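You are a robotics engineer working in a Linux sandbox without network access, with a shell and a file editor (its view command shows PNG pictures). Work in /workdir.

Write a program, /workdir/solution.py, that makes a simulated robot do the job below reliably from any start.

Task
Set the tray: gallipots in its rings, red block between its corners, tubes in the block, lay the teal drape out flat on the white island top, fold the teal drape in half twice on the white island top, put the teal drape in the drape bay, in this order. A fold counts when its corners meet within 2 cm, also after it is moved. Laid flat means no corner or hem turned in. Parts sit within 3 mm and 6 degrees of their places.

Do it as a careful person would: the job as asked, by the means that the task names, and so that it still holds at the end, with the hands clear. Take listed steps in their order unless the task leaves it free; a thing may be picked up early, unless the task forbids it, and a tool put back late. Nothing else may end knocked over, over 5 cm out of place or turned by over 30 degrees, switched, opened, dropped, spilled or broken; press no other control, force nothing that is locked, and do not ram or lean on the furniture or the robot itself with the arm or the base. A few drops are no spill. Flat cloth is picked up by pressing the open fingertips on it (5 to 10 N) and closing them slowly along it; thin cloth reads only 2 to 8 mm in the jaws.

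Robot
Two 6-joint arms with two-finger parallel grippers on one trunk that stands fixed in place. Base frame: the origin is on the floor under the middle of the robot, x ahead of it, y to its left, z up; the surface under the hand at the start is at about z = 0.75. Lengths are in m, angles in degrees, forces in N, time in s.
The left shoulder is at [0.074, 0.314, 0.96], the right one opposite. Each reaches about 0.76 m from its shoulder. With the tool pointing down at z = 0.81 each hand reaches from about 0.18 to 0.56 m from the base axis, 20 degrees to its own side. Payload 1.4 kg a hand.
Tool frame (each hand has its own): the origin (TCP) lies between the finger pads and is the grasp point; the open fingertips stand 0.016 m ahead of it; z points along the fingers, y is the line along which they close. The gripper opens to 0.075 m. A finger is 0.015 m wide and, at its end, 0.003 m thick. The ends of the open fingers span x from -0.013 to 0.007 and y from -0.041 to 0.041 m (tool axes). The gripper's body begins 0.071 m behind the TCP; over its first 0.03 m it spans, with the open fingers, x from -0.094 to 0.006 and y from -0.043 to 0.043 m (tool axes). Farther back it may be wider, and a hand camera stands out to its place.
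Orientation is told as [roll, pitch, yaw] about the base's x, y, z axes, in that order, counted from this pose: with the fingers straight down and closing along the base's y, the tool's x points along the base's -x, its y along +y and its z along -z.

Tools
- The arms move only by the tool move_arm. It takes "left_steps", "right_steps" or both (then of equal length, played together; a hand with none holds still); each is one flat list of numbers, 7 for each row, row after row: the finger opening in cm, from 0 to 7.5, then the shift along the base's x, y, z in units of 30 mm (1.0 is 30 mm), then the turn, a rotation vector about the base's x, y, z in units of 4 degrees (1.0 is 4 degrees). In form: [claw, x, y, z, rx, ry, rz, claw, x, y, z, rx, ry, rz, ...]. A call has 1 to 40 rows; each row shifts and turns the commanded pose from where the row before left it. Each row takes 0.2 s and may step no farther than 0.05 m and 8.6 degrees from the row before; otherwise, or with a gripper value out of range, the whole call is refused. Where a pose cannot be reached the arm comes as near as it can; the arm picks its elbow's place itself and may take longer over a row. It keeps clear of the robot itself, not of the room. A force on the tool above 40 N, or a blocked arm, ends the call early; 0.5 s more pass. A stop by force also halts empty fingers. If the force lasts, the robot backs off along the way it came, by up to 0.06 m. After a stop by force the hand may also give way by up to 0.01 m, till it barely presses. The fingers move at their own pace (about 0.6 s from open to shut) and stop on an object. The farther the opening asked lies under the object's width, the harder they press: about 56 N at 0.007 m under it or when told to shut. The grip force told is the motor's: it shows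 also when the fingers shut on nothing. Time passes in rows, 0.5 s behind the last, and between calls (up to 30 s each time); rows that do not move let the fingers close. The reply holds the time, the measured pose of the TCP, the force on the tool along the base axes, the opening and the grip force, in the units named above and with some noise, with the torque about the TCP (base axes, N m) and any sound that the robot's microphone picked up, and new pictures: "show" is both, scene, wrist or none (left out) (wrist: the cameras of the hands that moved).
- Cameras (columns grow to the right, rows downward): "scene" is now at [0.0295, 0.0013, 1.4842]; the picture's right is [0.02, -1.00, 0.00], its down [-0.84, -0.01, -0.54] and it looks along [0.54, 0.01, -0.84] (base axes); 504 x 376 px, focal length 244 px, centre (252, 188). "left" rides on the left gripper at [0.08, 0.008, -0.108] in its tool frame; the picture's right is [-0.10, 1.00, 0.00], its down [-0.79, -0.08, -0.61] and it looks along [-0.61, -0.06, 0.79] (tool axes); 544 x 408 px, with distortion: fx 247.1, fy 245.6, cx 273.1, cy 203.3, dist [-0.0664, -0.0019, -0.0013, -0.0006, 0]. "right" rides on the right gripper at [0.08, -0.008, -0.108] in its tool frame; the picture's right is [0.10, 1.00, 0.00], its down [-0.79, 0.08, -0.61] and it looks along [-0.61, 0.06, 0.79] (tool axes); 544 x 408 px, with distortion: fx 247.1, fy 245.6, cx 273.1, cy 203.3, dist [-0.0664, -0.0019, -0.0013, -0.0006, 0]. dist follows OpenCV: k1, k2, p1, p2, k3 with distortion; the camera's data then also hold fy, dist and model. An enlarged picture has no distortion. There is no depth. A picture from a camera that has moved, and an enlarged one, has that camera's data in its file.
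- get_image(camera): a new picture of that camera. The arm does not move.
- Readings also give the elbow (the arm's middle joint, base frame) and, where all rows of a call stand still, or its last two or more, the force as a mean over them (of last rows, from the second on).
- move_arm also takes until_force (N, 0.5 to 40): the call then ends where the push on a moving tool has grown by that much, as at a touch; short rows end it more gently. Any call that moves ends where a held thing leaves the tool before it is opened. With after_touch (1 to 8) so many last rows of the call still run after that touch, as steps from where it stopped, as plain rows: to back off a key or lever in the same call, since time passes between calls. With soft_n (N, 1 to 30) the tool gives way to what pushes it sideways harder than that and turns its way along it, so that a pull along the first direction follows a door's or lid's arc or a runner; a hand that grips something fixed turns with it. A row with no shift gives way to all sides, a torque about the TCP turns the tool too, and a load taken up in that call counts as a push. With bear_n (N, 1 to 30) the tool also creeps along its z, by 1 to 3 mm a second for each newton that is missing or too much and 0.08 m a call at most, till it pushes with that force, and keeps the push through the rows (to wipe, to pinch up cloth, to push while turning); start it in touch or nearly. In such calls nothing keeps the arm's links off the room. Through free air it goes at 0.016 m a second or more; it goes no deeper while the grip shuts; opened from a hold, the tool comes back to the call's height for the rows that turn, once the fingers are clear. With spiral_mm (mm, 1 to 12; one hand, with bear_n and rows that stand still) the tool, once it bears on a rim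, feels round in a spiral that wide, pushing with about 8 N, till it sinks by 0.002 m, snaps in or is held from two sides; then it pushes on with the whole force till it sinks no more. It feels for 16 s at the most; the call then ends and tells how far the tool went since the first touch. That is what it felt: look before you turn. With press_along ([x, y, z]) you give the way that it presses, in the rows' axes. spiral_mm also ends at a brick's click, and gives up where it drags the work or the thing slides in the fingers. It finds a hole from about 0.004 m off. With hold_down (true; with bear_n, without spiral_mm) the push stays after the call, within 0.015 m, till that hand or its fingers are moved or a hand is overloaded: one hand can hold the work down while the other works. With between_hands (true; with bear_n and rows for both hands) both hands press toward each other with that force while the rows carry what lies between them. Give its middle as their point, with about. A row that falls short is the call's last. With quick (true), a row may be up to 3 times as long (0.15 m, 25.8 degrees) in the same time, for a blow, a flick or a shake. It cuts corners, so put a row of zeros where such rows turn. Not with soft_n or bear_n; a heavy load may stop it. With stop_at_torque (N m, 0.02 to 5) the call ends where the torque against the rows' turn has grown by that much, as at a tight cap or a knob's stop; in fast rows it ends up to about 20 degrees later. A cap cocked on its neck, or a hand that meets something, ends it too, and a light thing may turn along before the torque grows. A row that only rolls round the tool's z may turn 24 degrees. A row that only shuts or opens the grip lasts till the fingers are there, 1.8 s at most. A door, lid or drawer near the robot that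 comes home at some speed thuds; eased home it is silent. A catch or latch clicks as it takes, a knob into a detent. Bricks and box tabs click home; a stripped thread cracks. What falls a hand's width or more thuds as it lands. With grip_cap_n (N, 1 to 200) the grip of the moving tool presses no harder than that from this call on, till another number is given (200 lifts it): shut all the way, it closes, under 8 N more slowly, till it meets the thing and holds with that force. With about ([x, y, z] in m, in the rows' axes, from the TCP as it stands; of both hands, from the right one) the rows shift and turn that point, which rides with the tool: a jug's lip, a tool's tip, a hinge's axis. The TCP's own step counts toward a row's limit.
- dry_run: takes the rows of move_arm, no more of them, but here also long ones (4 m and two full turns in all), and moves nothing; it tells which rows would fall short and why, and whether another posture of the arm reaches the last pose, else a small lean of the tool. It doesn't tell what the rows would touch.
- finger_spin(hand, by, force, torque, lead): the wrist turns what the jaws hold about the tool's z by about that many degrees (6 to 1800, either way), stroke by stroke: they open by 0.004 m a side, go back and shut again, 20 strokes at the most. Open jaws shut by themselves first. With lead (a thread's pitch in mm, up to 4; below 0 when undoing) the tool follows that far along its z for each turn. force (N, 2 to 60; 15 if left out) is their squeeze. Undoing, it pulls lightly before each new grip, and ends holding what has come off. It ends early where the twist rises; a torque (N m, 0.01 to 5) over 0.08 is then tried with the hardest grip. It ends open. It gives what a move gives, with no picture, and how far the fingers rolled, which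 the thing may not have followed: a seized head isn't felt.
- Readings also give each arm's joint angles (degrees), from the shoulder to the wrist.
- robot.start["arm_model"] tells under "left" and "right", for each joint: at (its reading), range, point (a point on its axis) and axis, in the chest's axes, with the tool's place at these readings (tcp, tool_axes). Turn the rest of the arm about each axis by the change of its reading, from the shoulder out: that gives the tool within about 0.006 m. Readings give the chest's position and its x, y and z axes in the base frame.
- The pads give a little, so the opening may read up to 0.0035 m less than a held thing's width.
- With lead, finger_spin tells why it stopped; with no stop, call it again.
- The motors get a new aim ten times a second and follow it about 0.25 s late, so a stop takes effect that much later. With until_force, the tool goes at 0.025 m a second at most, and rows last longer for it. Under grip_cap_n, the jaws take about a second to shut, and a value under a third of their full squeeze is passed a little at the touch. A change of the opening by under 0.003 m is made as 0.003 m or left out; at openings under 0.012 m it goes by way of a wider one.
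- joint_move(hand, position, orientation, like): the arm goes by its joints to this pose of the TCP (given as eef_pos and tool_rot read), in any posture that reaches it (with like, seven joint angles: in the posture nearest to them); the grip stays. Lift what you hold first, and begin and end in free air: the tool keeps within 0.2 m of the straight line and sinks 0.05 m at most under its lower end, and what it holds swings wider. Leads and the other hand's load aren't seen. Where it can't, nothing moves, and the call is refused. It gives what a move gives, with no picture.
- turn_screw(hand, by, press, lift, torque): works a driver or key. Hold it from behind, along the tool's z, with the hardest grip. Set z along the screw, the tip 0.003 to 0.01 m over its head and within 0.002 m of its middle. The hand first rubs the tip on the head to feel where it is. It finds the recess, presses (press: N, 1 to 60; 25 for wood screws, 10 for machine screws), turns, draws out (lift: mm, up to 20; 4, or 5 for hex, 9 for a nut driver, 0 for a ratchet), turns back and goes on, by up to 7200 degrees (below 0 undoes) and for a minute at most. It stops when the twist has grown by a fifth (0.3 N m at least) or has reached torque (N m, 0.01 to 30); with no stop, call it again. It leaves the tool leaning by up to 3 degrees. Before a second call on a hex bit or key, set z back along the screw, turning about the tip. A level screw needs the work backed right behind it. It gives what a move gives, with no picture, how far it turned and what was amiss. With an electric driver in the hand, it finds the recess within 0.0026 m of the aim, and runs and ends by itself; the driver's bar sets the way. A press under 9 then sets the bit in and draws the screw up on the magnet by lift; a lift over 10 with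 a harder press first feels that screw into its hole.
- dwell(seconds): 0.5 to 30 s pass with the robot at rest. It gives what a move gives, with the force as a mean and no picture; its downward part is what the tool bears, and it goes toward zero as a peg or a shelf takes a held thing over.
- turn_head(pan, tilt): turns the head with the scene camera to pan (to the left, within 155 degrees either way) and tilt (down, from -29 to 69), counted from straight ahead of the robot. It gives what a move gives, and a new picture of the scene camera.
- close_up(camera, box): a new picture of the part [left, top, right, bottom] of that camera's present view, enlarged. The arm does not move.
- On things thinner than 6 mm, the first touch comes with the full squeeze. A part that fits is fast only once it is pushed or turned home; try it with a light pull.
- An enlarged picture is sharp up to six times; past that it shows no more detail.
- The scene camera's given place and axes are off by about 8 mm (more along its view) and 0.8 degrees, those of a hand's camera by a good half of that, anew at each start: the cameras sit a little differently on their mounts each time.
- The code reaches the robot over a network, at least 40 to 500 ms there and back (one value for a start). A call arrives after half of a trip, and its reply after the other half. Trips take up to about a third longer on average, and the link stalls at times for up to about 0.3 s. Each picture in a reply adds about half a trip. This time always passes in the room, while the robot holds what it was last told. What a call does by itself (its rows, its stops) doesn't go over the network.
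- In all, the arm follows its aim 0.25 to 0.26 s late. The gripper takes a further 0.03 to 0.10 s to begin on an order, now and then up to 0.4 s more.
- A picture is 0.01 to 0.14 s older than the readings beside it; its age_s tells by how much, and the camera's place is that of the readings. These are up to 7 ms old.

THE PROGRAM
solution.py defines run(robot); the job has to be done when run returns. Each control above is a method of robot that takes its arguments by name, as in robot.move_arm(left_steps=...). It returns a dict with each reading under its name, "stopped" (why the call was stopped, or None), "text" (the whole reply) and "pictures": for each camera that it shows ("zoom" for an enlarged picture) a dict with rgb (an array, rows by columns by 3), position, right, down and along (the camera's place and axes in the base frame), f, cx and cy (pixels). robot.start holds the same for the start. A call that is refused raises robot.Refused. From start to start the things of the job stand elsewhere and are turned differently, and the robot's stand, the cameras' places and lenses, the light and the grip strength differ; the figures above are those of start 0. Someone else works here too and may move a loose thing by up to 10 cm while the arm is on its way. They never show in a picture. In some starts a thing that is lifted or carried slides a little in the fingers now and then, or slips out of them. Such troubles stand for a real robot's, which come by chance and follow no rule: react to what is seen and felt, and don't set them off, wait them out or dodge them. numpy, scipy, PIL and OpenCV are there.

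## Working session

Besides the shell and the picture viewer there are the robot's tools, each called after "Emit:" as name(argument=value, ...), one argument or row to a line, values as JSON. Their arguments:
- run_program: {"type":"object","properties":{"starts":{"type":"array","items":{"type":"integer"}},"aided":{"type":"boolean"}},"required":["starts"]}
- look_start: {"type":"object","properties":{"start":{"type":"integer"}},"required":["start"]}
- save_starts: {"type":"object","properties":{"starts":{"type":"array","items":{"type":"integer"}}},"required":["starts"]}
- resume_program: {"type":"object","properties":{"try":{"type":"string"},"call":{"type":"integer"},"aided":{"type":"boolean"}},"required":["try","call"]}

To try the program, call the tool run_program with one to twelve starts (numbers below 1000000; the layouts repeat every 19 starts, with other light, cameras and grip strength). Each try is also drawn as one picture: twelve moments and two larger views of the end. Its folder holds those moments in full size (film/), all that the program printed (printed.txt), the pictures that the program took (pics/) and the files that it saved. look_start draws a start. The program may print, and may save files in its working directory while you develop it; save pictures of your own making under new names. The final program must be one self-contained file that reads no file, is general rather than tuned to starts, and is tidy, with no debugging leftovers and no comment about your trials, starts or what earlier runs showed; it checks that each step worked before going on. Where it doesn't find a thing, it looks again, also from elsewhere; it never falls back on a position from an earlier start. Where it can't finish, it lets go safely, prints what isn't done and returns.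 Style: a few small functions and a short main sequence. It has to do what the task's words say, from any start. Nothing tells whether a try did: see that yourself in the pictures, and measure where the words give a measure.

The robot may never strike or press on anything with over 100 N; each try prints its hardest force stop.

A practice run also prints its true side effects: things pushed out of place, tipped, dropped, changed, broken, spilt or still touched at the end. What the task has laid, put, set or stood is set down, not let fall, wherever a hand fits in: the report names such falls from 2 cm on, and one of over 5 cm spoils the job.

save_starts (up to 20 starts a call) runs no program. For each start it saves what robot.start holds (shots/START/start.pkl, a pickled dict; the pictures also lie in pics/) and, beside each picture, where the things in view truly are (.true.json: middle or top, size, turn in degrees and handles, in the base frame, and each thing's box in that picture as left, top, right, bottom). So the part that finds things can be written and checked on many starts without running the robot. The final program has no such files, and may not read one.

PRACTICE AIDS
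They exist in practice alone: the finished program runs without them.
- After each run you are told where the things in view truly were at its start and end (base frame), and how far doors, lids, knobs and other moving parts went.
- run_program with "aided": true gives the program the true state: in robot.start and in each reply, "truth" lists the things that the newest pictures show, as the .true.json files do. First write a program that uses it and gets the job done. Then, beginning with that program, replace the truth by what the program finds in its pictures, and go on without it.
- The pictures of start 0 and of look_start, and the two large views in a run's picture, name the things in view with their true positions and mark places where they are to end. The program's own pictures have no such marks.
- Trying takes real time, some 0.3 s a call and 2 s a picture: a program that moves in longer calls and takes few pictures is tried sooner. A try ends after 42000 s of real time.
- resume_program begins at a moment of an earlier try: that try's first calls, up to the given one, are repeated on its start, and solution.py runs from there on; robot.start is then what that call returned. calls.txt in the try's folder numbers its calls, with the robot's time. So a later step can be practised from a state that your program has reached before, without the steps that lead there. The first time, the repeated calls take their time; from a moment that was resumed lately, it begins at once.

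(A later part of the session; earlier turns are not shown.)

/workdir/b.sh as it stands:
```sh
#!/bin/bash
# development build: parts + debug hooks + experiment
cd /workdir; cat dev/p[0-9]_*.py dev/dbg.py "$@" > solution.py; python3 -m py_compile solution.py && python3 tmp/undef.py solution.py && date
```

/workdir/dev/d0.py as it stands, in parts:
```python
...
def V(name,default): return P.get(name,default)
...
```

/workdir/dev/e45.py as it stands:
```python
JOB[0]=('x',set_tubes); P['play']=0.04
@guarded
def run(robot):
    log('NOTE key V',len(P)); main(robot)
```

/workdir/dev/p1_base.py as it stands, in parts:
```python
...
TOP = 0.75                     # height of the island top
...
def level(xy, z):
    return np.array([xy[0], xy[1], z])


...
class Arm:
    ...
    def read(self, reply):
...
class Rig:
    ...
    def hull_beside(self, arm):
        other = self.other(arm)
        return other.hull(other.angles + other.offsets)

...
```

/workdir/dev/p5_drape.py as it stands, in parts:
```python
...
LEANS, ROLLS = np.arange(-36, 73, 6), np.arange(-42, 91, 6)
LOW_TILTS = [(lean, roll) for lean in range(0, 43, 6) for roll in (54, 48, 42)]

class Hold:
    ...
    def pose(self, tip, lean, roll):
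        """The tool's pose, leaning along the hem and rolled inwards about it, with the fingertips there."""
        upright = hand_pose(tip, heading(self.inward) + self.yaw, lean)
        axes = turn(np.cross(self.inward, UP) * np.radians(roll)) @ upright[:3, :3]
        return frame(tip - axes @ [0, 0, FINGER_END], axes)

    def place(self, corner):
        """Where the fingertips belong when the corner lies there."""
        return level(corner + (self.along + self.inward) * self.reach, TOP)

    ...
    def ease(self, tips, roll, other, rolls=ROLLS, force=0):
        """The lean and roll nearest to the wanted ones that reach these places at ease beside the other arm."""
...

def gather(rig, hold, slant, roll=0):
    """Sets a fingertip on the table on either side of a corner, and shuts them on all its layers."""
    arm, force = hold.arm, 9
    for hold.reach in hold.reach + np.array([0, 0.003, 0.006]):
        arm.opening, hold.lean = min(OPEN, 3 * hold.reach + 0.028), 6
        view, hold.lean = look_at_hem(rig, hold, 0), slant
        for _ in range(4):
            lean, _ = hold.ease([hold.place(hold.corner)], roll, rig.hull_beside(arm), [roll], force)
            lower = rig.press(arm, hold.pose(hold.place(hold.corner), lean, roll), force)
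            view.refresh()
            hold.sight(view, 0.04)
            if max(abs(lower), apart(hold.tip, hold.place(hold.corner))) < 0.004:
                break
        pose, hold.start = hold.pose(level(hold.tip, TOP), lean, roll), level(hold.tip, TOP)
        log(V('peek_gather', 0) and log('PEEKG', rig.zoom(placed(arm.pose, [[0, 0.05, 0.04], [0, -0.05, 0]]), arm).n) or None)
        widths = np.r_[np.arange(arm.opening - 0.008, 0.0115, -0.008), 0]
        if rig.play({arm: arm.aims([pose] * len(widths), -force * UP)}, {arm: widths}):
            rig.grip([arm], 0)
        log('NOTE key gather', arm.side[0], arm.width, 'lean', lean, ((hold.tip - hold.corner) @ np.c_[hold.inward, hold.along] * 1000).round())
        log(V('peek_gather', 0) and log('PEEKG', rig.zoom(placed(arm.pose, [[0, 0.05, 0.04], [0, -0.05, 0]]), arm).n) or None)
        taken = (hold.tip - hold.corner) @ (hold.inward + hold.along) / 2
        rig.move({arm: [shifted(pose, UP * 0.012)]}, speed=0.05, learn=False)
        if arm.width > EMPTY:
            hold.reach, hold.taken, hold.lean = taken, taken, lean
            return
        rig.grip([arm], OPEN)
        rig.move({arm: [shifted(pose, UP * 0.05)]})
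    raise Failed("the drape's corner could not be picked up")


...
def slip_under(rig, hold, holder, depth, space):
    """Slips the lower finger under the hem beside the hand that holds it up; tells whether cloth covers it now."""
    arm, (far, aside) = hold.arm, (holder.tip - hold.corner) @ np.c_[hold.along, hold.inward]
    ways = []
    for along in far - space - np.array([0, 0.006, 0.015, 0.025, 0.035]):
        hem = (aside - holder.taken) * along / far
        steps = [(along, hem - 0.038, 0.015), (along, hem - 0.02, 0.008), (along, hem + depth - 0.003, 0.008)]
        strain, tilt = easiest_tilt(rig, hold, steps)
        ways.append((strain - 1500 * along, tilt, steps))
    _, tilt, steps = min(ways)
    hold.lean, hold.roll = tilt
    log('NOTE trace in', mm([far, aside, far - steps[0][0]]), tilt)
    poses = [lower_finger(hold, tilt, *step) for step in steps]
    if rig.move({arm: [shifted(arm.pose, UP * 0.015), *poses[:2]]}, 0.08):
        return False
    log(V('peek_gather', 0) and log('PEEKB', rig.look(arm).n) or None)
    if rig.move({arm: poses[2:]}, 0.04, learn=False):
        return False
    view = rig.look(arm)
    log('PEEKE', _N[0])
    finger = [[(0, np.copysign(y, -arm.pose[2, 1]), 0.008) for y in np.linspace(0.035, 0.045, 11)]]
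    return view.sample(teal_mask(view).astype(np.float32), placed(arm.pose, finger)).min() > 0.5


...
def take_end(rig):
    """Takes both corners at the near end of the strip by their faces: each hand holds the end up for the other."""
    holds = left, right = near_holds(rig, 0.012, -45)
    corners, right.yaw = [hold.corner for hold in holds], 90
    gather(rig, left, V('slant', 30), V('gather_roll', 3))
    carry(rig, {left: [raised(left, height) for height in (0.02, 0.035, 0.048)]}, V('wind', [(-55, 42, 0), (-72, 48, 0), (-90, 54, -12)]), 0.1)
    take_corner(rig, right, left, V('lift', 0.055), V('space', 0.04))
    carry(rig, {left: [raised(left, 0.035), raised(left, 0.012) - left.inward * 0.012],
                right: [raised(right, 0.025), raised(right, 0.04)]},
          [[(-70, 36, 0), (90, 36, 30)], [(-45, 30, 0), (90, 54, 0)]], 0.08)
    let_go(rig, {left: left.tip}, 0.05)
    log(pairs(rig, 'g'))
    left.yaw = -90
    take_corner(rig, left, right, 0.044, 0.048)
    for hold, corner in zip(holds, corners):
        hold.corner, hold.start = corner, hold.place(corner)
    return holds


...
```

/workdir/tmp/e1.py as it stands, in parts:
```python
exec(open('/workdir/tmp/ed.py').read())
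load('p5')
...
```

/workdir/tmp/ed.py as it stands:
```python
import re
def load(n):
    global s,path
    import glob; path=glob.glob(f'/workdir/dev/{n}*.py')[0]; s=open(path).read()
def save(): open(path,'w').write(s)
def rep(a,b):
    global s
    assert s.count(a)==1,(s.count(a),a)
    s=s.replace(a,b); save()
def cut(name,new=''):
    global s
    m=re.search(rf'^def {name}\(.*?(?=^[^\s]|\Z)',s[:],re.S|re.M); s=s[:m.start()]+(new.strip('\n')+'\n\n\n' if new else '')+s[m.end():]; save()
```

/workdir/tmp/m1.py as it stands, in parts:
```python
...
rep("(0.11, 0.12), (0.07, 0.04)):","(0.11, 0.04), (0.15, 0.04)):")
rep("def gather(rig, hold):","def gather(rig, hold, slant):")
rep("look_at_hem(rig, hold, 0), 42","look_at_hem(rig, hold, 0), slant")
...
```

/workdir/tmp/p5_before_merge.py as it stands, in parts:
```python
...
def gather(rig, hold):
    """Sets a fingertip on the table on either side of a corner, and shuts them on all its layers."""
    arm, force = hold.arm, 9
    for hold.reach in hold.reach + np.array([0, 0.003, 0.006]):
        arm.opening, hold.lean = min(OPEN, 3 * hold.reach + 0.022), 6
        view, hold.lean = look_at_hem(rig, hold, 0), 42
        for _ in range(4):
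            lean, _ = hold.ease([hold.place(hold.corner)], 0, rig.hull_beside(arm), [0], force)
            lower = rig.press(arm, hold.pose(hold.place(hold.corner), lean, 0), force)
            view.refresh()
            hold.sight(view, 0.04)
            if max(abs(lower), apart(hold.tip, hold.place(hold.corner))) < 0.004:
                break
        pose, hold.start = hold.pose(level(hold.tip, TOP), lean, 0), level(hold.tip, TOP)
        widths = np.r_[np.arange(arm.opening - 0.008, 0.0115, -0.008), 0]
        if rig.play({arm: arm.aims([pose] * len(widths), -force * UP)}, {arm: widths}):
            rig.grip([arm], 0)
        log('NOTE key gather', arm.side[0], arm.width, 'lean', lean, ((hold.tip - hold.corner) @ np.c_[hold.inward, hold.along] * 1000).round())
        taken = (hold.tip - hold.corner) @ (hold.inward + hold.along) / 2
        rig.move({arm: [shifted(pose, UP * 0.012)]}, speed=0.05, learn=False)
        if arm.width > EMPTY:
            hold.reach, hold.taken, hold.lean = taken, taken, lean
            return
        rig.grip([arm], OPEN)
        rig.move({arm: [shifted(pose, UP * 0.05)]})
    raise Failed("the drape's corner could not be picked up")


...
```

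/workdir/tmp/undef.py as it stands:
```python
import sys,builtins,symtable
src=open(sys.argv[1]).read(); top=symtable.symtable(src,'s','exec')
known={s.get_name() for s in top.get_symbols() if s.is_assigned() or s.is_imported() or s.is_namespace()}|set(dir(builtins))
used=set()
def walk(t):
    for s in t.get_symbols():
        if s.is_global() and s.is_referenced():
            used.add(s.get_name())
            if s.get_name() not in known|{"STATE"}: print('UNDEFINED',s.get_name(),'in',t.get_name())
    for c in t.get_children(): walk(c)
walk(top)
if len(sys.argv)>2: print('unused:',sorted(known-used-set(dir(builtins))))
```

```bash
cd /workdir && python3 - <<'EOF'
exec(open('tmp/ed.py').read())
load('p5')
rep("def gather(rig, hold, slant, roll=0):","def gather(rig, hold, slant):")
rep("hold.ease([hold.place(hold.corner)], roll, rig.hull_beside(arm), [roll], force)","hold.ease([hold.place(hold.corner)], 0, rig.hull_beside(arm), [0], force)")
rep("hold.pose(hold.place(hold.corner), lean, roll)","hold.pose(hold.place(hold.corner), lean, 0)")
rep("hold.pose(level(hold.tip, TOP), lean, roll)","hold.pose(level(hold.tip, TOP), lean, 0)")
s=re.sub(r" *log\(V\('peek_gather', 0\) and log\('PEEKG'.*\n","",s); save()
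rep(", V('gather_roll', 3))",")")
rep("for lean in range(0, 43, 6)","for lean in range(0, 49, 6)")
rep("(0.02, 0.035, 0.048)]}, V('wind', [(-55, 42, 0), (-72, 48, 0), (-90, 54, -12)])","(0.02, 0.035, 0.046)]}, [(-55, 42, 0), (-72, 48, 0), (-90, 60, -12)]")
rep("V('lift', 0.055), V('space', 0.04))","V('lift', 0.047), V('space', 0.026))")
rep("(along, hem - 0.02, 0.008), (along, hem + depth - 0.003, 0.008)","(along, hem - 0.02, 0.007), (along, hem + depth - 0.005, 0.008)")
rep("strain - 1500 * along","strain - 2000 * along")
EOF
./b.sh dev/d0.py dev/e45.py
```

```text
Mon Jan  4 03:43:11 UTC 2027
```

Emit:
run_program(
  starts=[100,104,110,111,82,98,114,115,116,117,118,119],
  aided=true,
)

```text
start 100: the program ran to its end; ended at 443 s after 246 calls; force stops 0; side effects: none; picture: runs/127_start100/film.png
truly, at the start (base frame, m): steel gallipot middle [0.297, 0.436, 0.765], turned -108.0 degrees; steel gallipot middle [0.391, 0.409, 0.765], turned -100.0 degrees; red tube block middle [0.505, 0.425, 0.764], turned -90.0 degrees; flushing tube middle [0.578, 0.427, 0.794], turned -68.0 degrees; flushing tube middle [0.619, 0.443, 0.794], turned -68.0 degrees; teal drape middle [0.461, -0.187, 0.756], its own corners [[0.399, -0.021, 0.751], [0.286, -0.355, 0.751], [0.508, -0.327, 0.751], [0.617, -0.009, 0.751]], 48% lying open; white island top top [0.525, -0.115, 0.75], turned -90.0 degrees; drape bay top [0.536, 0.23, 0.754], turned -90.0 degrees; transfer tray middle [0.478, 0.23, 0.76], turned -90.0 degrees; island labels drawer middle [0.41, 0.165, 0.617], slid to 0.0 (shut 0.0, open 0.361)
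truly, at the end (base frame, m): steel gallipot middle [0.297, 0.436, 0.765], turned -108.0 degrees; steel gallipot middle [0.391, 0.409, 0.765], turned -100.0 degrees; red tube block middle [0.505, 0.425, 0.764], turned -90.0 degrees; flushing tube middle [0.578, 0.427, 0.794], turned -68.0 degrees; flushing tube middle [0.619, 0.443, 0.794], turned -68.0 degrees; teal drape middle [0.537, 0.244, 0.76], its own corners [[0.621, 0.146, 0.756], [0.619, 0.14, 0.757], [0.614, 0.135, 0.759], [0.62, 0.143, 0.755]], 25% lying open; white island top top [0.525, -0.115, 0.75], turned -90.0 degrees; drape bay top [0.536, 0.23, 0.754], turned -90.0 degrees; yellow carry incubator lid middle [0.379, -0.855, 0.913], turned to -0.0 degrees (shut 0.0, open 95.0); island denuding drawer middle [0.41, -0.445, 0.617], slid to 0.0 (shut 0.0, open 0.361); yellow carry incubator middle [0.39, -0.855, 0.838], turned 90.0 degrees
truly, parts that move: island labels drawer slides from 0 (shut) to 361 (open) mm: 0 at the start, 0 to 0 on the way, 0 at the end; island denuding drawer slides from 0 (shut) to 361 (open) mm: 0 at the start, 0 to 0 on the way, 0 at the end; yellow carry incubator lid turns from 0 (shut) to 95 (open) degrees: -0 at the start, -0 to -0 on the way, -0 at the end; island tissue drawer slides from 0 (shut) to 361 (open) mm: 0 at the start, 0 to 0 on the way, 0 at the end; island fourth cable flap turns from 0 (shut) to 95 (open) degrees: -0 at the start, -0 to -0 on the way, -0 at the end; island blocks drawer slides from 0 (shut) to 361 (open) mm: 0 at the start, 0 to 0 on the way, 0 at the end; island third cable flap turns from 0 (shut) to 95 (open) degrees: -0 at the start, -0 to -0 on the way, -0 at the end

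start 104: the program ran to its end; ended at 447 s after 250 calls; force stops 0; side effects: none; picture: runs/127_start104/film.png
truly, at the start (base frame, m): steel gallipot middle [0.295, 0.306, 0.765], turned -78.0 degrees; steel gallipot middle [0.361, 0.283, 0.765], turned -91.0 degrees; red tube block middle [0.435, 0.279, 0.764], turned -99.0 degrees; flushing tube middle [0.529, 0.255, 0.794], turned -75.0 degrees; flushing tube middle [0.571, 0.266, 0.794], turned -75.0 degrees; teal drape middle [0.462, -0.344, 0.756], its own corners [[0.314, -0.248, 0.751], [0.423, -0.584, 0.751], [0.583, -0.43, 0.751], [0.482, -0.108, 0.751]], 48% lying open; white island top top [0.475, -0.265, 0.75], turned -90.0 degrees; drape bay top [0.486, 0.08, 0.754], turned -90.0 degrees; transfer tray middle [0.428, 0.08, 0.76], turned -90.0 degrees; island labels drawer middle [0.36, 0.015, 0.617], slid to 0.0 (shut 0.0, open 0.361); white tube stand middle [0.55, 0.261, 0.763], turned -75.0 degrees
truly, at the end (base frame, m): steel gallipot middle [0.295, 0.306, 0.765], turned -78.0 degrees; steel gallipot middle [0.361, 0.283, 0.765], turned -91.0 degrees; red tube block middle [0.435, 0.279, 0.764], turned -99.0 degrees; flushing tube middle [0.529, 0.255, 0.794], turned -75.0 degrees; flushing tube middle [0.571, 0.266, 0.794], turned -75.0 degrees; teal drape middle [0.49, 0.092, 0.761], its own corners [[0.578, -0.003, 0.757], [0.578, -0.005, 0.758], [0.57, -0.01, 0.76], [0.579, -0.003, 0.755]], 25% lying open; white island top top [0.475, -0.265, 0.75], turned -90.0 degrees; drape bay top [0.486, 0.08, 0.754], turned -90.0 degrees; island denuding drawer middle [0.36, -0.595, 0.617], slid to 0.0 (shut 0.0, open 0.361)
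truly, parts that move: island labels drawer slides from 0 (shut) to 361 (open) mm: 0 at the start, 0 to 0 on the way, 0 at the end; island denuding drawer slides from 0 (shut) to 361 (open) mm: 0 at the start, 0 to 0 on the way, 0 at the end; island tissue drawer slides from 0 (shut) to 361 (open) mm: 0 at the start, 0 to 0 on the way, 0 at the end; island third cable flap turns from 0 (shut) to 95 (open) degrees: -0 at the start, -0 to -0 on the way, -0 at the end; island blocks drawer slides from 0 (shut) to 361 (open) mm: 0 at the start, 0 to 0 on the way, 0 at the end; island fourth cable flap turns from 0 (shut) to 95 (open) degrees: -0 at the start, -0 to -0 on the way, -0 at the end

start 110: the program ran to its end; ended at 472 s after 261 calls; force stops 0; side effects: none; picture: runs/127_start110/film.png
truly, at the start (base frame, m): steel gallipot middle [0.284, 0.257, 0.765], turned -91.0 degrees; steel gallipot middle [0.36, 0.287, 0.765], turned 32.0 degrees; red tube block middle [0.437, 0.266, 0.764], turned -104.0 degrees; flushing tube middle [0.498, 0.283, 0.794], turned -99.0 degrees; flushing tube middle [0.542, 0.276, 0.794], turned -99.0 degrees; teal drape middle [0.414, -0.339, 0.756], its own corners [[0.265, -0.245, 0.751], [0.379, -0.579, 0.751], [0.537, -0.422, 0.751], [0.43, -0.102, 0.751]], 48% lying open; white island top top [0.475, -0.265, 0.75], turned -90.0 degrees; drape bay top [0.486, 0.08, 0.754], turned -90.0 degrees; transfer tray middle [0.428, 0.08, 0.76], turned -90.0 degrees; island labels drawer middle [0.36, 0.015, 0.617], slid to 0.0 (shut 0.0, open 0.361); white tube stand middle [0.52, 0.279, 0.763], turned -99.0 degrees
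truly, at the end (base frame, m): steel gallipot middle [0.284, 0.257, 0.765], turned -91.0 degrees; steel gallipot middle [0.36, 0.287, 0.765], turned 32.0 degrees; red tube block middle [0.437, 0.266, 0.764], turned -104.0 degrees; flushing tube middle [0.498, 0.283, 0.794], turned -99.0 degrees; flushing tube middle [0.542, 0.276, 0.794], turned -99.0 degrees; teal drape middle [0.485, 0.084, 0.76], its own corners [[0.566, -0.019, 0.757], [0.567, -0.017, 0.758], [0.559, -0.026, 0.76], [0.565, -0.019, 0.755]], 25% lying open; white island top top [0.475, -0.265, 0.75], turned -90.0 degrees; drape bay top [0.486, 0.08, 0.754], turned -90.0 degrees; island denuding drawer middle [0.36, -0.595, 0.617], slid to 0.0 (shut 0.0, open 0.361); white tube stand middle [0.52, 0.279, 0.763], turned -99.0 degrees
truly, parts that move: island labels drawer slides from 0 (shut) to 361 (open) mm: 0 at the start, 0 to 0 on the way, 0 at the end; island denuding drawer slides from 0 (shut) to 361 (open) mm: 0 at the start, 0 to 0 on the way, 0 at the end; island blocks drawer slides from 0 (shut) to 361 (open) mm: 0 at the start, 0 to 0 on the way, 0 at the end; island third cable flap turns from 0 (shut) to 95 (open) degrees: -0 at the start, -0 to -0 on the way, -0 at the end; island fourth cable flap turns from 0 (shut) to 95 (open) degrees: -0 at the start, -0 to -0 on the way, -0 at the end

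start 111: the program ran to its end; ended at 432 s after 249 calls; force stops 0; side effects: none; picture: runs/127_start111/film.png
truly, at the start (base frame, m): steel gallipot middle [0.262, 0.363, 0.765], turned -61.0 degrees; steel gallipot middle [0.371, 0.385, 0.765], turned -90.0 degrees; red tube block middle [0.444, 0.384, 0.764], turned -98.0 degrees; flushing tube middle [0.533, 0.353, 0.794], turned -83.0 degrees; flushing tube middle [0.577, 0.358, 0.794], turned -83.0 degrees; teal drape middle [0.407, -0.274, 0.756], its own corners [[0.333, -0.114, 0.751], [0.246, -0.456, 0.751], [0.464, -0.411, 0.751], [0.549, -0.084, 0.751]], 48% lying open; white island top top [0.475, -0.165, 0.75], turned -90.0 degrees; drape bay top [0.486, 0.18, 0.754], turned -90.0 degrees; transfer tray middle [0.428, 0.18, 0.76], turned -90.0 degrees; island labels drawer middle [0.36, 0.115, 0.617], slid to 0.0 (shut 0.0, open 0.361)
truly, at the end (base frame, m): steel gallipot middle [0.262, 0.363, 0.765], turned -61.0 degrees; steel gallipot middle [0.371, 0.385, 0.765], turned -90.0 degrees; red tube block middle [0.444, 0.384, 0.764], turned -98.0 degrees; flushing tube middle [0.533, 0.353, 0.794], turned -83.0 degrees; flushing tube middle [0.577, 0.358, 0.794], turned -83.0 degrees; teal drape middle [0.484, 0.185, 0.759], its own corners [[0.566, 0.078, 0.757], [0.567, 0.08, 0.758], [0.552, 0.084, 0.761], [0.563, 0.08, 0.755]], 25% lying open; white island top top [0.475, -0.165, 0.75], turned -90.0 degrees; drape bay top [0.486, 0.18, 0.754], turned -90.0 degrees; island denuding drawer middle [0.36, -0.495, 0.617], slid to 0.0 (shut 0.0, open 0.361); yellow carry incubator lid middle [0.329, -0.905, 0.913], turned to -0.0 degrees (shut 0.0, open 95.0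); yellow carry incubator middle [0.34, -0.905, 0.838], turned 90.0 degrees; yellow carry incubator power switch middle [0.472, -0.843, 0.807], turned to -11.0 degrees (shut -11.0, open 11.0)
truly, parts that move: island labels drawer slides from 0 (shut) to 361 (open) mm: 0 at the start, 0 to 0 on the way, 0 at the end; island denuding drawer slides from 0 (shut) to 361 (open) mm: 0 at the start, 0 to 0 on the way, 0 at the end; yellow carry incubator lid turns from 0 (shut) to 95 (open) degrees: -0 at the start, -0 to -0 on the way, -0 at the end; island tissue drawer slides from 0 (shut) to 361 (open) mm: 0 at the start, 0 to 0 on the way, 0 at the end; island blocks drawer slides from 0 (shut) to 361 (open) mm: 0 at the start, 0 to 0 on the way, 0 at the end; island fourth cable flap turns from 0 (shut) to 95 (open) degrees: -0 at the start, -0 to -0 on the way, -0 at the end; island third cable flap turns from 0 (shut) to 95 (open) degrees: -0 at the start, -0 to -0 on the way, -0 at the end; yellow carry incubator power switch turns from -11 (shut) to 11 (open) degrees: -11 at the start, -11 to -11 on the way, -11 at the end

start 82: the program ran to its end; ended at 546 s after 271 calls; force stops 0; side effects: none; picture: runs/127_start82/film.png
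truly, at the start (base frame, m): steel gallipot middle [0.335, 0.45, 0.765], turned -66.0 degrees; steel gallipot middle [0.407, 0.444, 0.765], turned -100.0 degrees; red tube block middle [0.478, 0.443, 0.764], turned -91.0 degrees; flushing tube middle [0.542, 0.437, 0.794], turned -93.0 degrees; flushing tube middle [0.586, 0.435, 0.794], turned -93.0 degrees; teal drape middle [0.432, -0.176, 0.756], its own corners [[0.348, -0.021, 0.751], [0.283, -0.368, 0.751], [0.497, -0.309, 0.751], [0.562, 0.022, 0.751]], 48% lying open; white island top top [0.525, -0.115, 0.75], turned -90.0 degrees; drape bay top [0.536, 0.23, 0.754], turned -90.0 degrees; transfer tray middle [0.478, 0.23, 0.76], turned -90.0 degrees; island labels drawer middle [0.41, 0.165, 0.617], slid to 0.0 (shut 0.0, open 0.361); white tube stand middle [0.564, 0.436, 0.763], turned -93.0 degrees
truly, at the end (base frame, m): steel gallipot middle [0.335, 0.45, 0.765], turned -66.0 degrees; steel gallipot middle [0.407, 0.444, 0.765], turned -100.0 degrees; red tube block middle [0.478, 0.443, 0.764], turned -91.0 degrees; flushing tube middle [0.542, 0.437, 0.794], turned -93.0 degrees; flushing tube middle [0.586, 0.435, 0.794], turned -93.0 degrees; teal drape middle [0.611, -0.186, 0.756], its own corners [[0.779, -0.294, 0.765], [0.438, -0.217, 0.758], [0.429, -0.254, 0.751], [0.782, -0.295, 0.751]], 46% lying open; white island top top [0.525, -0.115, 0.75], turned -90.0 degrees; drape bay top [0.536, 0.23, 0.754], turned -90.0 degrees; yellow carry incubator lid middle [0.379, -0.855, 0.913], turned to -0.0 degrees (shut 0.0, open 95.0); island denuding drawer middle [0.41, -0.445, 0.617], slid to 0.0 (shut 0.0, open 0.361); yellow carry incubator middle [0.39, -0.855, 0.838], turned 90.0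 degrees; white tube stand middle [0.564, 0.436, 0.763], turned -93.0 degrees
truly, parts that move: island labels drawer slides from 0 (shut) to 361 (open) mm: 0 at the start, 0 to 0 on the way, 0 at the end; yellow carry incubator lid turns from 0 (shut) to 95 (open) degrees: -0 at the start, -0 to -0 on the way, -0 at the end; island denuding drawer slides from 0 (shut) to 361 (open) mm: 0 at the start, 0 to 0 on the way, 0 at the end; island tissue drawer slides from 0 (shut) to 361 (open) mm: 0 at the start, 0 to 0 on the way, 0 at the end; island blocks drawer slides from 0 (shut) to 361 (open) mm: 0 at the start, 0 to 0 on the way, 0 at the end; island fourth cable flap turns from 0 (shut) to 95 (open) degrees: -0 at the start, -0 to -0 on the way, -0 at the end; island third cable flap turns from 0 (shut) to 95 (open) degrees: -0 at the start, -0 to -0 on the way, -0 at the end
Stopped because the drape's corner could not be taken between the fingers. Not done: fold it in half again, put the drape in its bay.

start 98: the program ran to its end; ended at 455 s after 261 calls; force stops 0; side effects: none; picture: runs/127_start98/film.png
truly, at the start (base frame, m): steel gallipot middle [0.314, 0.423, 0.765], turned 122.0 degrees; steel gallipot middle [0.399, 0.449, 0.765], turned -63.0 degrees; red tube block middle [0.531, 0.421, 0.764], turned -99.0 degrees; flushing tube middle [0.629, 0.447, 0.794], turned -86.0 degrees; flushing tube middle [0.673, 0.45, 0.794], turned -86.0 degrees; teal drape middle [0.429, -0.178, 0.756], its own corners [[0.363, -0.015, 0.751], [0.259, -0.352, 0.751], [0.479, -0.318, 0.751], [0.58, 0.004, 0.751]], 47% lying open; white island top top [0.525, -0.115, 0.75], turned -90.0 degrees; drape bay top [0.536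, 0.23, 0.754], turned -90.0 degrees; transfer tray middle [0.478, 0.23, 0.76], turned -90.0 degrees; island labels drawer middle [0.41, 0.165, 0.617], slid to 0.0 (shut 0.0, open 0.361)
truly, at the end (base frame, m): steel gallipot middle [0.314, 0.423, 0.765], turned 122.0 degrees; steel gallipot middle [0.399, 0.449, 0.765], turned -63.0 degrees; red tube block middle [0.531, 0.421, 0.764], turned -99.0 degrees; flushing tube middle [0.629, 0.447, 0.794], turned -86.0 degrees; flushing tube middle [0.673, 0.45, 0.794], turned -86.0 degrees; teal drape middle [0.529, 0.237, 0.76], its own corners [[0.614, 0.138, 0.757], [0.599, 0.131, 0.757], [0.597, 0.13, 0.765], [0.614, 0.128, 0.756]], 25% lying open; white island top top [0.525, -0.115, 0.75], turned -90.0 degrees; drape bay top [0.536, 0.23, 0.754], turned -90.0 degrees; yellow carry incubator lid middle [0.379, -0.855, 0.913], turned to -0.0 degrees (shut 0.0, open 95.0); yellow carry incubator middle [0.39, -0.855, 0.838], turned 90.0 degrees; island denuding drawer middle [0.41, -0.445, 0.617], slid to 0.0 (shut 0.0, open 0.361); transfer tray middle [0.478, 0.23, 0.76], turned -90.0 degrees; yellow carry incubator power switch middle [0.522, -0.793, 0.807], turned to -11.0 degrees (shut -11.0, open 11.0); yellow carry incubator latch middle [0.497, -0.855, 0.933], turned to 0.0 degrees (shut 0.0, open 90.0)
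truly, parts that move: island labels drawer slides from 0 (shut) to 361 (open) mm: 0 at the start, 0 to 0 on the way, 0 at the end; island denuding drawer slides from 0 (shut) to 361 (open) mm: 0 at the start, 0 to 0 on the way, 0 at the end; yellow carry incubator lid turns from 0 (shut) to 95 (open) degrees: -0 at the start, -0 to -0 on the way, -0 at the end; island tissue drawer slides from 0 (shut) to 361 (open) mm: 0 at the start, 0 to 0 on the way, 0 at the end; island blocks drawer slides from 0 (shut) to 361 (open) mm: 0 at the start, 0 to 0 on the way, 0 at the end; yellow carry incubator latch turns from 0 (shut) to 90 (open) degrees: 0 at the start, 0 to 0 on the way, 0 at the end; yellow carry incubator power switch turns from -11 (shut) to 11 (open) degrees: -11 at the start, -11 to -11 on the way, -11 at the end; island fourth cable flap turns from 0 (shut) to 95 (open) degrees: -0 at the start, -0 to -0 on the way, -0 at the end

start 114: the program ran to its end; ended at 573 s after 328 calls; force stops 0; side effects: none; picture: runs/127_start114/film.png
truly, at the start (base frame, m): steel gallipot middle [0.287, 0.375, 0.765], turned -32.0 degrees; steel gallipot middle [0.36, 0.375, 0.765], turned -90.0 degrees; red tube block middle [0.425, 0.362, 0.764], turned -100.0 degrees; flushing tube middle [0.519, 0.37, 0.794], turned -107.0 degrees; flushing tube middle [0.561, 0.357, 0.794], turned -107.0 degrees; teal drape middle [0.434, -0.245, 0.756], its own corners [[0.354, -0.088, 0.751], [0.28, -0.433, 0.751], [0.496, -0.38, 0.751], [0.569, -0.05, 0.751]], 48% lying open; white island top top [0.475, -0.165, 0.75], turned -90.0 degrees; drape bay top [0.486, 0.18, 0.754], turned -90.0 degrees; transfer tray middle [0.428, 0.18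, 0.76], turned -90.0 degrees; island labels drawer middle [0.36, 0.115, 0.617], slid to 0.0 (shut 0.0, open 0.361); white tube stand middle [0.54, 0.363, 0.763], turned -107.0 degrees
truly, at the end (base frame, m): steel gallipot middle [0.287, 0.375, 0.765], turned -32.0 degrees; steel gallipot middle [0.36, 0.375, 0.765], turned -90.0 degrees; red tube block middle [0.425, 0.362, 0.764], turned -100.0 degrees; flushing tube middle [0.519, 0.37, 0.794], turned -107.0 degrees; flushing tube middle [0.561, 0.357, 0.794], turned -107.0 degrees; teal drape middle [0.483, 0.187, 0.76], its own corners [[0.567, 0.087, 0.756], [0.569, 0.083, 0.758], [0.557, 0.085, 0.76], [0.564, 0.087, 0.755]], 25% lying open; white island top top [0.475, -0.165, 0.75], turned -90.0 degrees; drape bay top [0.486, 0.18, 0.754], turned -90.0 degrees; island denuding drawer middle [0.36, -0.495, 0.617], slid to 0.0 (shut 0.0, open 0.361); yellow carry incubator lid middle [0.329, -0.905, 0.913], turned to -0.0 degrees (shut 0.0, open 95.0); yellow carry incubator middle [0.34, -0.905, 0.838], turned 90.0 degrees; white tube stand middle [0.54, 0.363, 0.763], turned -107.0 degrees
truly, parts that move: island labels drawer slides from 0 (shut) to 361 (open) mm: 0 at the start, 0 to 0 on the way, 0 at the end; island denuding drawer slides from 0 (shut) to 361 (open) mm: 0 at the start, 0 to 0 on the way, 0 at the end; yellow carry incubator lid turns from 0 (shut) to 95 (open) degrees: -0 at the start, -0 to -0 on the way, -0 at the end; island tissue drawer slides from 0 (shut) to 361 (open) mm: 0 at the start, 0 to 0 on the way, 0 at the end; island fourth cable flap turns from 0 (shut) to 95 (open) degrees: -0 at the start, -0 to -0 on the way, -0 at the end; island blocks drawer slides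 from 0 (shut) to 361 (open) mm: 0 at the start, 0 to 0 on the way, 0 at the end; island third cable flap turns from 0 (shut) to 95 (open) degrees: -0 at the start, -0 to -0 on the way, -0 at the end

start 115: the program ran to its end; ended at 635 s after 278 calls; force stops 1, the hardest at 40 N; side effects: none; picture: runs/127_start115/film.png
truly, at the start (base frame, m): steel gallipot middle [0.282, 0.377, 0.765], turned 84.0 degrees; steel gallipot middle [0.344, 0.351, 0.765], turned -84.0 degrees; red tube block middle [0.429, 0.376, 0.764], turned -93.0 degrees; flushing tube middle [0.496, 0.386, 0.794], turned -88.0 degrees; flushing tube middle [0.54, 0.387, 0.794], turned -88.0 degrees; teal drape middle [0.413, -0.225, 0.756], its own corners [[0.325, -0.072, 0.751], [0.269, -0.42, 0.751], [0.482, -0.356, 0.751], [0.538, -0.023, 0.752]], 47% lying open; white island top top [0.475, -0.165, 0.75], turned -90.0 degrees; drape bay top [0.486, 0.18, 0.754], turned -90.0 degrees; transfer tray middle [0.428, 0.18, 0.76], turned -90.0 degrees; island labels drawer middle [0.36, 0.115, 0.617], slid to 0.0 (shut 0.0, open 0.361); white tube stand middle [0.518, 0.387, 0.763], turned -88.0 degrees
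truly, at the end (base frame, m): steel gallipot middle [0.282, 0.377, 0.765], turned 84.0 degrees; steel gallipot middle [0.344, 0.351, 0.765], turned -84.0 degrees; red tube block middle [0.429, 0.376, 0.764], turned -93.0 degrees; flushing tube middle [0.496, 0.386, 0.794], turned -88.0 degrees; flushing tube middle [0.54, 0.387, 0.794], turned -88.0 degrees; teal drape middle [0.592, -0.21, 0.754], its own corners [[0.747, -0.343, 0.769], [0.425, -0.213, 0.755], [0.401, -0.271, 0.751], [0.749, -0.341, 0.752]], 50% lying open; white island top top [0.475, -0.165, 0.75], turned -90.0 degrees; drape bay top [0.486, 0.18, 0.754], turned -90.0 degrees; island denuding drawer middle [0.36, -0.495, 0.617], slid to 0.0 (shut 0.0, open 0.361); yellow carry incubator lid middle [0.329, -0.905, 0.913], turned to -0.0 degrees (shut 0.0, open 95.0); white tube stand middle [0.518, 0.387, 0.763], turned -88.0 degrees; yellow carry incubator middle [0.34, -0.905, 0.838], turned 90.0 degrees
truly, parts that move: island labels drawer slides from 0 (shut) to 361 (open) mm: 0 at the start, 0 to 0 on the way, 0 at the end; island denuding drawer slides from 0 (shut) to 361 (open) mm: 0 at the start, 0 to 0 on the way, 0 at the end; yellow carry incubator lid turns from 0 (shut) to 95 (open) degrees: -0 at the start, -0 to -0 on the way, -0 at the end; island tissue drawer slides from 0 (shut) to 361 (open) mm: 0 at the start, 0 to 0 on the way, 0 at the end; island blocks drawer slides from 0 (shut) to 361 (open) mm: 0 at the start, 0 to 0 on the way, 0 at the end; yellow carry incubator power switch turns from -11 (shut) to 11 (open) degrees: -11 at the start, -11 to -11 on the way, -11 at the end; island fourth cable flap turns from 0 (shut) to 95 (open) degrees: -0 at the start,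 -0 to -0 on the way, -0 at the end; island third cable flap turns from 0 (shut) to 95 (open) degrees: -0 at the start, -0 to -0 on the way, -0 at the end
Stopped because the drape's corner could not be taken between the fingers. Not done: fold it in half again, put the drape in its bay.

start 116: the program ran to its end; ended at 648 s after 312 calls; force stops 0; side effects: none; picture: runs/127_start116/film.png
truly, at the start (base frame, m): steel gallipot middle [0.286, 0.352, 0.765], turned -104.0 degrees; steel gallipot middle [0.37, 0.327, 0.765], turned -84.0 degrees; red tube block middle [0.484, 0.326, 0.764], turned -111.0 degrees; flushing tube middle [0.573, 0.314, 0.794], turned -62.0 degrees; flushing tube middle [0.612, 0.335, 0.794], turned -62.0 degrees; teal drape middle [0.353, -0.274, 0.756], its own corners [[0.236, -0.142, 0.751], [0.249, -0.494, 0.751], [0.446, -0.39, 0.751], [0.435, -0.053, 0.751]], 48% lying open; white island top top [0.475, -0.215, 0.75], turned -90.0 degrees; drape bay top [0.486, 0.13, 0.754], turned -90.0 degrees; transfer tray middle [0.428, 0.13, 0.76], turned -90.0 degrees; island labels drawer middle [0.36, 0.065, 0.617], slid to 0.0 (shut 0.0, open 0.361)
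truly, at the end (base frame, m): steel gallipot middle [0.286, 0.352, 0.765], turned -104.0 degrees; steel gallipot middle [0.37, 0.327, 0.765], turned -84.0 degrees; red tube block middle [0.484, 0.326, 0.764], turned -111.0 degrees; flushing tube middle [0.573, 0.314, 0.794], turned -62.0 degrees; flushing tube middle [0.612, 0.335, 0.794], turned -62.0 degrees; teal drape middle [0.495, 0.143, 0.76], its own corners [[0.583, 0.038, 0.759], [0.587, 0.054, 0.758], [0.571, 0.045, 0.762], [0.583, 0.041, 0.755]], 25% lying open; white island top top [0.475, -0.215, 0.75], turned -90.0 degrees; drape bay top [0.486, 0.13, 0.754], turned -90.0 degrees; island denuding drawer middle [0.36, -0.545, 0.617], slid to 0.0 (shut 0.0, open 0.361)
truly, parts that move: island labels drawer slides from 0 (shut) to 361 (open) mm: 0 at the start, 0 to 0 on the way, 0 at the end; island denuding drawer slides from 0 (shut) to 361 (open) mm: 0 at the start, 0 to 0 on the way, 0 at the end; yellow carry incubator lid turns from 0 (shut) to 95 (open) degrees: -0 at the start, -0 to -0 on the way, -0 at the end; island tissue drawer slides from 0 (shut) to 361 (open) mm: 0 at the start, 0 to 0 on the way, 0 at the end; island blocks drawer slides from 0 (shut) to 361 (open) mm: 0 at the start, 0 to 0 on the way, 0 at the end; island fourth cable flap turns from 0 (shut) to 95 (open) degrees: -0 at the start, -0 to -0 on the way, -0 at the end; island third cable flap turns from 0 (shut) to 95 (open) degrees: -0 at the start, -0 to -0 on the way, -0 at the end

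start 117: the program ran to its end; ended at 460 s after 259 calls; force stops 0; side effects: none; picture: runs/127_start117/film.png
truly, at the start (base frame, m): steel gallipot middle [0.314, 0.423, 0.765], turned 122.0 degrees; steel gallipot middle [0.399, 0.449, 0.765], turned -63.0 degrees; red tube block middle [0.531, 0.421, 0.764], turned -99.0 degrees; flushing tube middle [0.629, 0.447, 0.794], turned -86.0 degrees; flushing tube middle [0.673, 0.45, 0.794], turned -86.0 degrees; teal drape middle [0.429, -0.178, 0.756], its own corners [[0.363, -0.015, 0.751], [0.259, -0.352, 0.751], [0.479, -0.318, 0.751], [0.58, 0.004, 0.751]], 47% lying open; white island top top [0.525, -0.115, 0.75], turned -90.0 degrees; drape bay top [0.536, 0.23, 0.754], turned -90.0 degrees; transfer tray middle [0.478, 0.23, 0.76], turned -90.0 degrees; island labels drawer middle [0.41, 0.165, 0.617], slid to 0.0 (shut 0.0, open 0.361)
truly, at the end (base frame, m): steel gallipot middle [0.314, 0.423, 0.765], turned 122.0 degrees; steel gallipot middle [0.399, 0.449, 0.765], turned -63.0 degrees; red tube block middle [0.531, 0.421, 0.764], turned -99.0 degrees; flushing tube middle [0.629, 0.447, 0.794], turned -86.0 degrees; flushing tube middle [0.673, 0.45, 0.794], turned -86.0 degrees; teal drape middle [0.529, 0.239, 0.761], its own corners [[0.608, 0.139, 0.756], [0.605, 0.136, 0.757], [0.598, 0.126, 0.757], [0.606, 0.134, 0.755]], 25% lying open; white island top top [0.525, -0.115, 0.75], turned -90.0 degrees; drape bay top [0.536, 0.23, 0.754], turned -90.0 degrees; yellow carry incubator lid middle [0.379, -0.855, 0.913], turned to -0.0 degrees (shut 0.0, open 95.0); yellow carry incubator middle [0.39, -0.855, 0.838], turned 90.0 degrees; island denuding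 drawer middle [0.41, -0.445, 0.617], slid to 0.0 (shut 0.0, open 0.361); transfer tray middle [0.478, 0.23, 0.76], turned -90.0 degrees; yellow carry incubator power switch middle [0.522, -0.793, 0.807], turned to -11.0 degrees (shut -11.0, open 11.0); yellow carry incubator latch middle [0.497, -0.855, 0.933], turned to 0.0 degrees (shut 0.0, open 90.0)
truly, parts that move: island labels drawer slides from 0 (shut) to 361 (open) mm: 0 at the start, 0 to 0 on the way, 0 at the end; yellow carry incubator lid turns from 0 (shut) to 95 (open) degrees: -0 at the start, -0 to -0 on the way, -0 at the end; island denuding drawer slides from 0 (shut) to 361 (open) mm: 0 at the start, 0 to 0 on the way, 0 at the end; island tissue drawer slides from 0 (shut) to 361 (open) mm: 0 at the start, 0 to 0 on the way, 0 at the end; island blocks drawer slides from 0 (shut) to 361 (open) mm: 0 at the start, 0 to 0 on the way, 0 at the end; yellow carry incubator latch turns from 0 (shut) to 90 (open) degrees: 0 at the start, 0 to 0 on the way, 0 at the end; yellow carry incubator power switch turns from -11 (shut) to 11 (open) degrees: -11 at the start, -11 to -11 on the way, -11 at the end; island fourth cable flap turns from 0 (shut) to 95 (open) degrees: -0 at the start, -0 to -0 on the way, -0 at the end

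start 118: the program ran to its end; ended at 488 s after 247 calls; force stops 0; side effects: none; picture: runs/127_start118/film.png
truly, at the start (base frame, m): steel gallipot middle [0.306, 0.308, 0.765], turned -158.0 degrees; steel gallipot middle [0.438, 0.328, 0.765], turned -105.0 degrees; red tube block middle [0.497, 0.331, 0.764], turned -91.0 degrees; flushing tube middle [0.553, 0.345, 0.794], turned -90.0 degrees; flushing tube middle [0.597, 0.345, 0.794], turned -90.0 degrees; teal drape middle [0.443, -0.259, 0.756], its own corners [[0.305, -0.148, 0.751], [0.378, -0.493, 0.751], [0.554, -0.357, 0.751], [0.486, -0.026, 0.751]], 47% lying open; white island top top [0.525, -0.215, 0.75], turned -90.0 degrees; drape bay top [0.536, 0.13, 0.754], turned -90.0 degrees; transfer tray middle [0.478, 0.13, 0.76], turned -90.0 degrees; island labels drawer middle [0.41, 0.065, 0.617], slid to 0.0 (shut 0.0, open 0.361); white tube stand middle [0.575, 0.345, 0.763], turned -90.0 degrees
truly, at the end (base frame, m): steel gallipot middle [0.306, 0.308, 0.765], turned -158.0 degrees; steel gallipot middle [0.438, 0.328, 0.765], turned -105.0 degrees; red tube block middle [0.497, 0.331, 0.764], turned -91.0 degrees; flushing tube middle [0.553, 0.345, 0.794], turned -90.0 degrees; flushing tube middle [0.597, 0.345, 0.794], turned -90.0 degrees; teal drape middle [0.53, 0.136, 0.76], its own corners [[0.612, 0.036, 0.757], [0.603, 0.023, 0.755], [0.595, 0.028, 0.759], [0.611, 0.038, 0.755]], 25% lying open; white island top top [0.525, -0.215, 0.75], turned -90.0 degrees; drape bay top [0.536, 0.13, 0.754], turned -90.0 degrees; island denuding drawer middle [0.41, -0.545, 0.617], slid to 0.0 (shut 0.0, open 0.361)
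truly, parts that move: island labels drawer slides from 0 (shut) to 361 (open) mm: 0 at the start, 0 to 0 on the way, 0 at the end; island denuding drawer slides from 0 (shut) to 361 (open) mm: 0 at the start, 0 to 0 on the way, 0 at the end; island tissue drawer slides from 0 (shut) to 361 (open) mm: 0 at the start, 0 to 0 on the way, 0 at the end; island blocks drawer slides from 0 (shut) to 361 (open) mm: 0 at the start, 0 to 0 on the way, 0 at the end; island fourth cable flap turns from 0 (shut) to 95 (open) degrees: -0 at the start, -0 to -0 on the way, -0 at the end; island third cable flap turns from 0 (shut) to 95 (open) degrees: -0 at the start, -0 to -0 on the way, -0 at the end

start 119: the program ran to its end; ended at 441 s after 250 calls; force stops 0; side effects: none; picture: runs/127_start119/film.png
truly, at the start (base frame, m): steel gallipot middle [0.297, 0.436, 0.765], turned -108.0 degrees; steel gallipot middle [0.391, 0.409, 0.765], turned -100.0 degrees; red tube block middle [0.505, 0.425, 0.764], turned -90.0 degrees; flushing tube middle [0.578, 0.427, 0.794], turned -68.0 degrees; flushing tube middle [0.619, 0.443, 0.794], turned -68.0 degrees; teal drape middle [0.461, -0.187, 0.756], its own corners [[0.399, -0.021, 0.751], [0.286, -0.355, 0.751], [0.508, -0.327, 0.751], [0.617, -0.009, 0.751]], 48% lying open; white island top top [0.525, -0.115, 0.75], turned -90.0 degrees; drape bay top [0.536, 0.23, 0.754], turned -90.0 degrees; transfer tray middle [0.478, 0.23, 0.76], turned -90.0 degrees
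truly, at the end (base frame, m): steel gallipot middle [0.297, 0.436, 0.765], turned -108.0 degrees; steel gallipot middle [0.391, 0.409, 0.765], turned -100.0 degrees; red tube block middle [0.505, 0.425, 0.764], turned -90.0 degrees; flushing tube middle [0.578, 0.427, 0.794], turned -68.0 degrees; flushing tube middle [0.619, 0.443, 0.794], turned -68.0 degrees; teal drape middle [0.536, 0.239, 0.761], its own corners [[0.614, 0.127, 0.758], [0.621, 0.145, 0.758], [0.605, 0.132, 0.76], [0.614, 0.129, 0.755]], 25% lying open; white island top top [0.525, -0.115, 0.75], turned -90.0 degrees; drape bay top [0.536, 0.23, 0.754], turned -90.0 degrees; yellow carry incubator lid middle [0.379, -0.855, 0.913], turned to -0.0 degrees (shut 0.0, open 95.0); island denuding drawer middle [0.41, -0.445, 0.617], slid to 0.0 (shut 0.0, open 0.361); yellow carry incubator middle [0.39, -0.855, 0.838], turned 90.0 degrees
truly, parts that move: yellow carry incubator lid turns from 0 (shut) to 95 (open) degrees: -0 at the start, -0 to -0 on the way, -0 at the end; island denuding drawer slides from 0 (shut) to 361 (open) mm: 0 at the start, 0 to 0 on the way, 0 at the end; island labels drawer slides from 0 (shut) to 361 (open) mm: 0 at the start, 0 to 0 on the way, 0 at the end; island tissue drawer slides from 0 (shut) to 361 (open) mm: 0 at the start, 0 to 0 on the way, 0 at the end; island fourth cable flap turns from 0 (shut) to 95 (open) degrees: -0 at the start, -0 to -0 on the way, -0 at the end; island blocks drawer slides from 0 (shut) to 361 (open) mm: 0 at the start, 0 to 0 on the way, 0 at the end; island third cable flap turns from 0 (shut) to 95 (open) degrees: -0 at the start, -0 to -0 on the way, -0 at the end
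```

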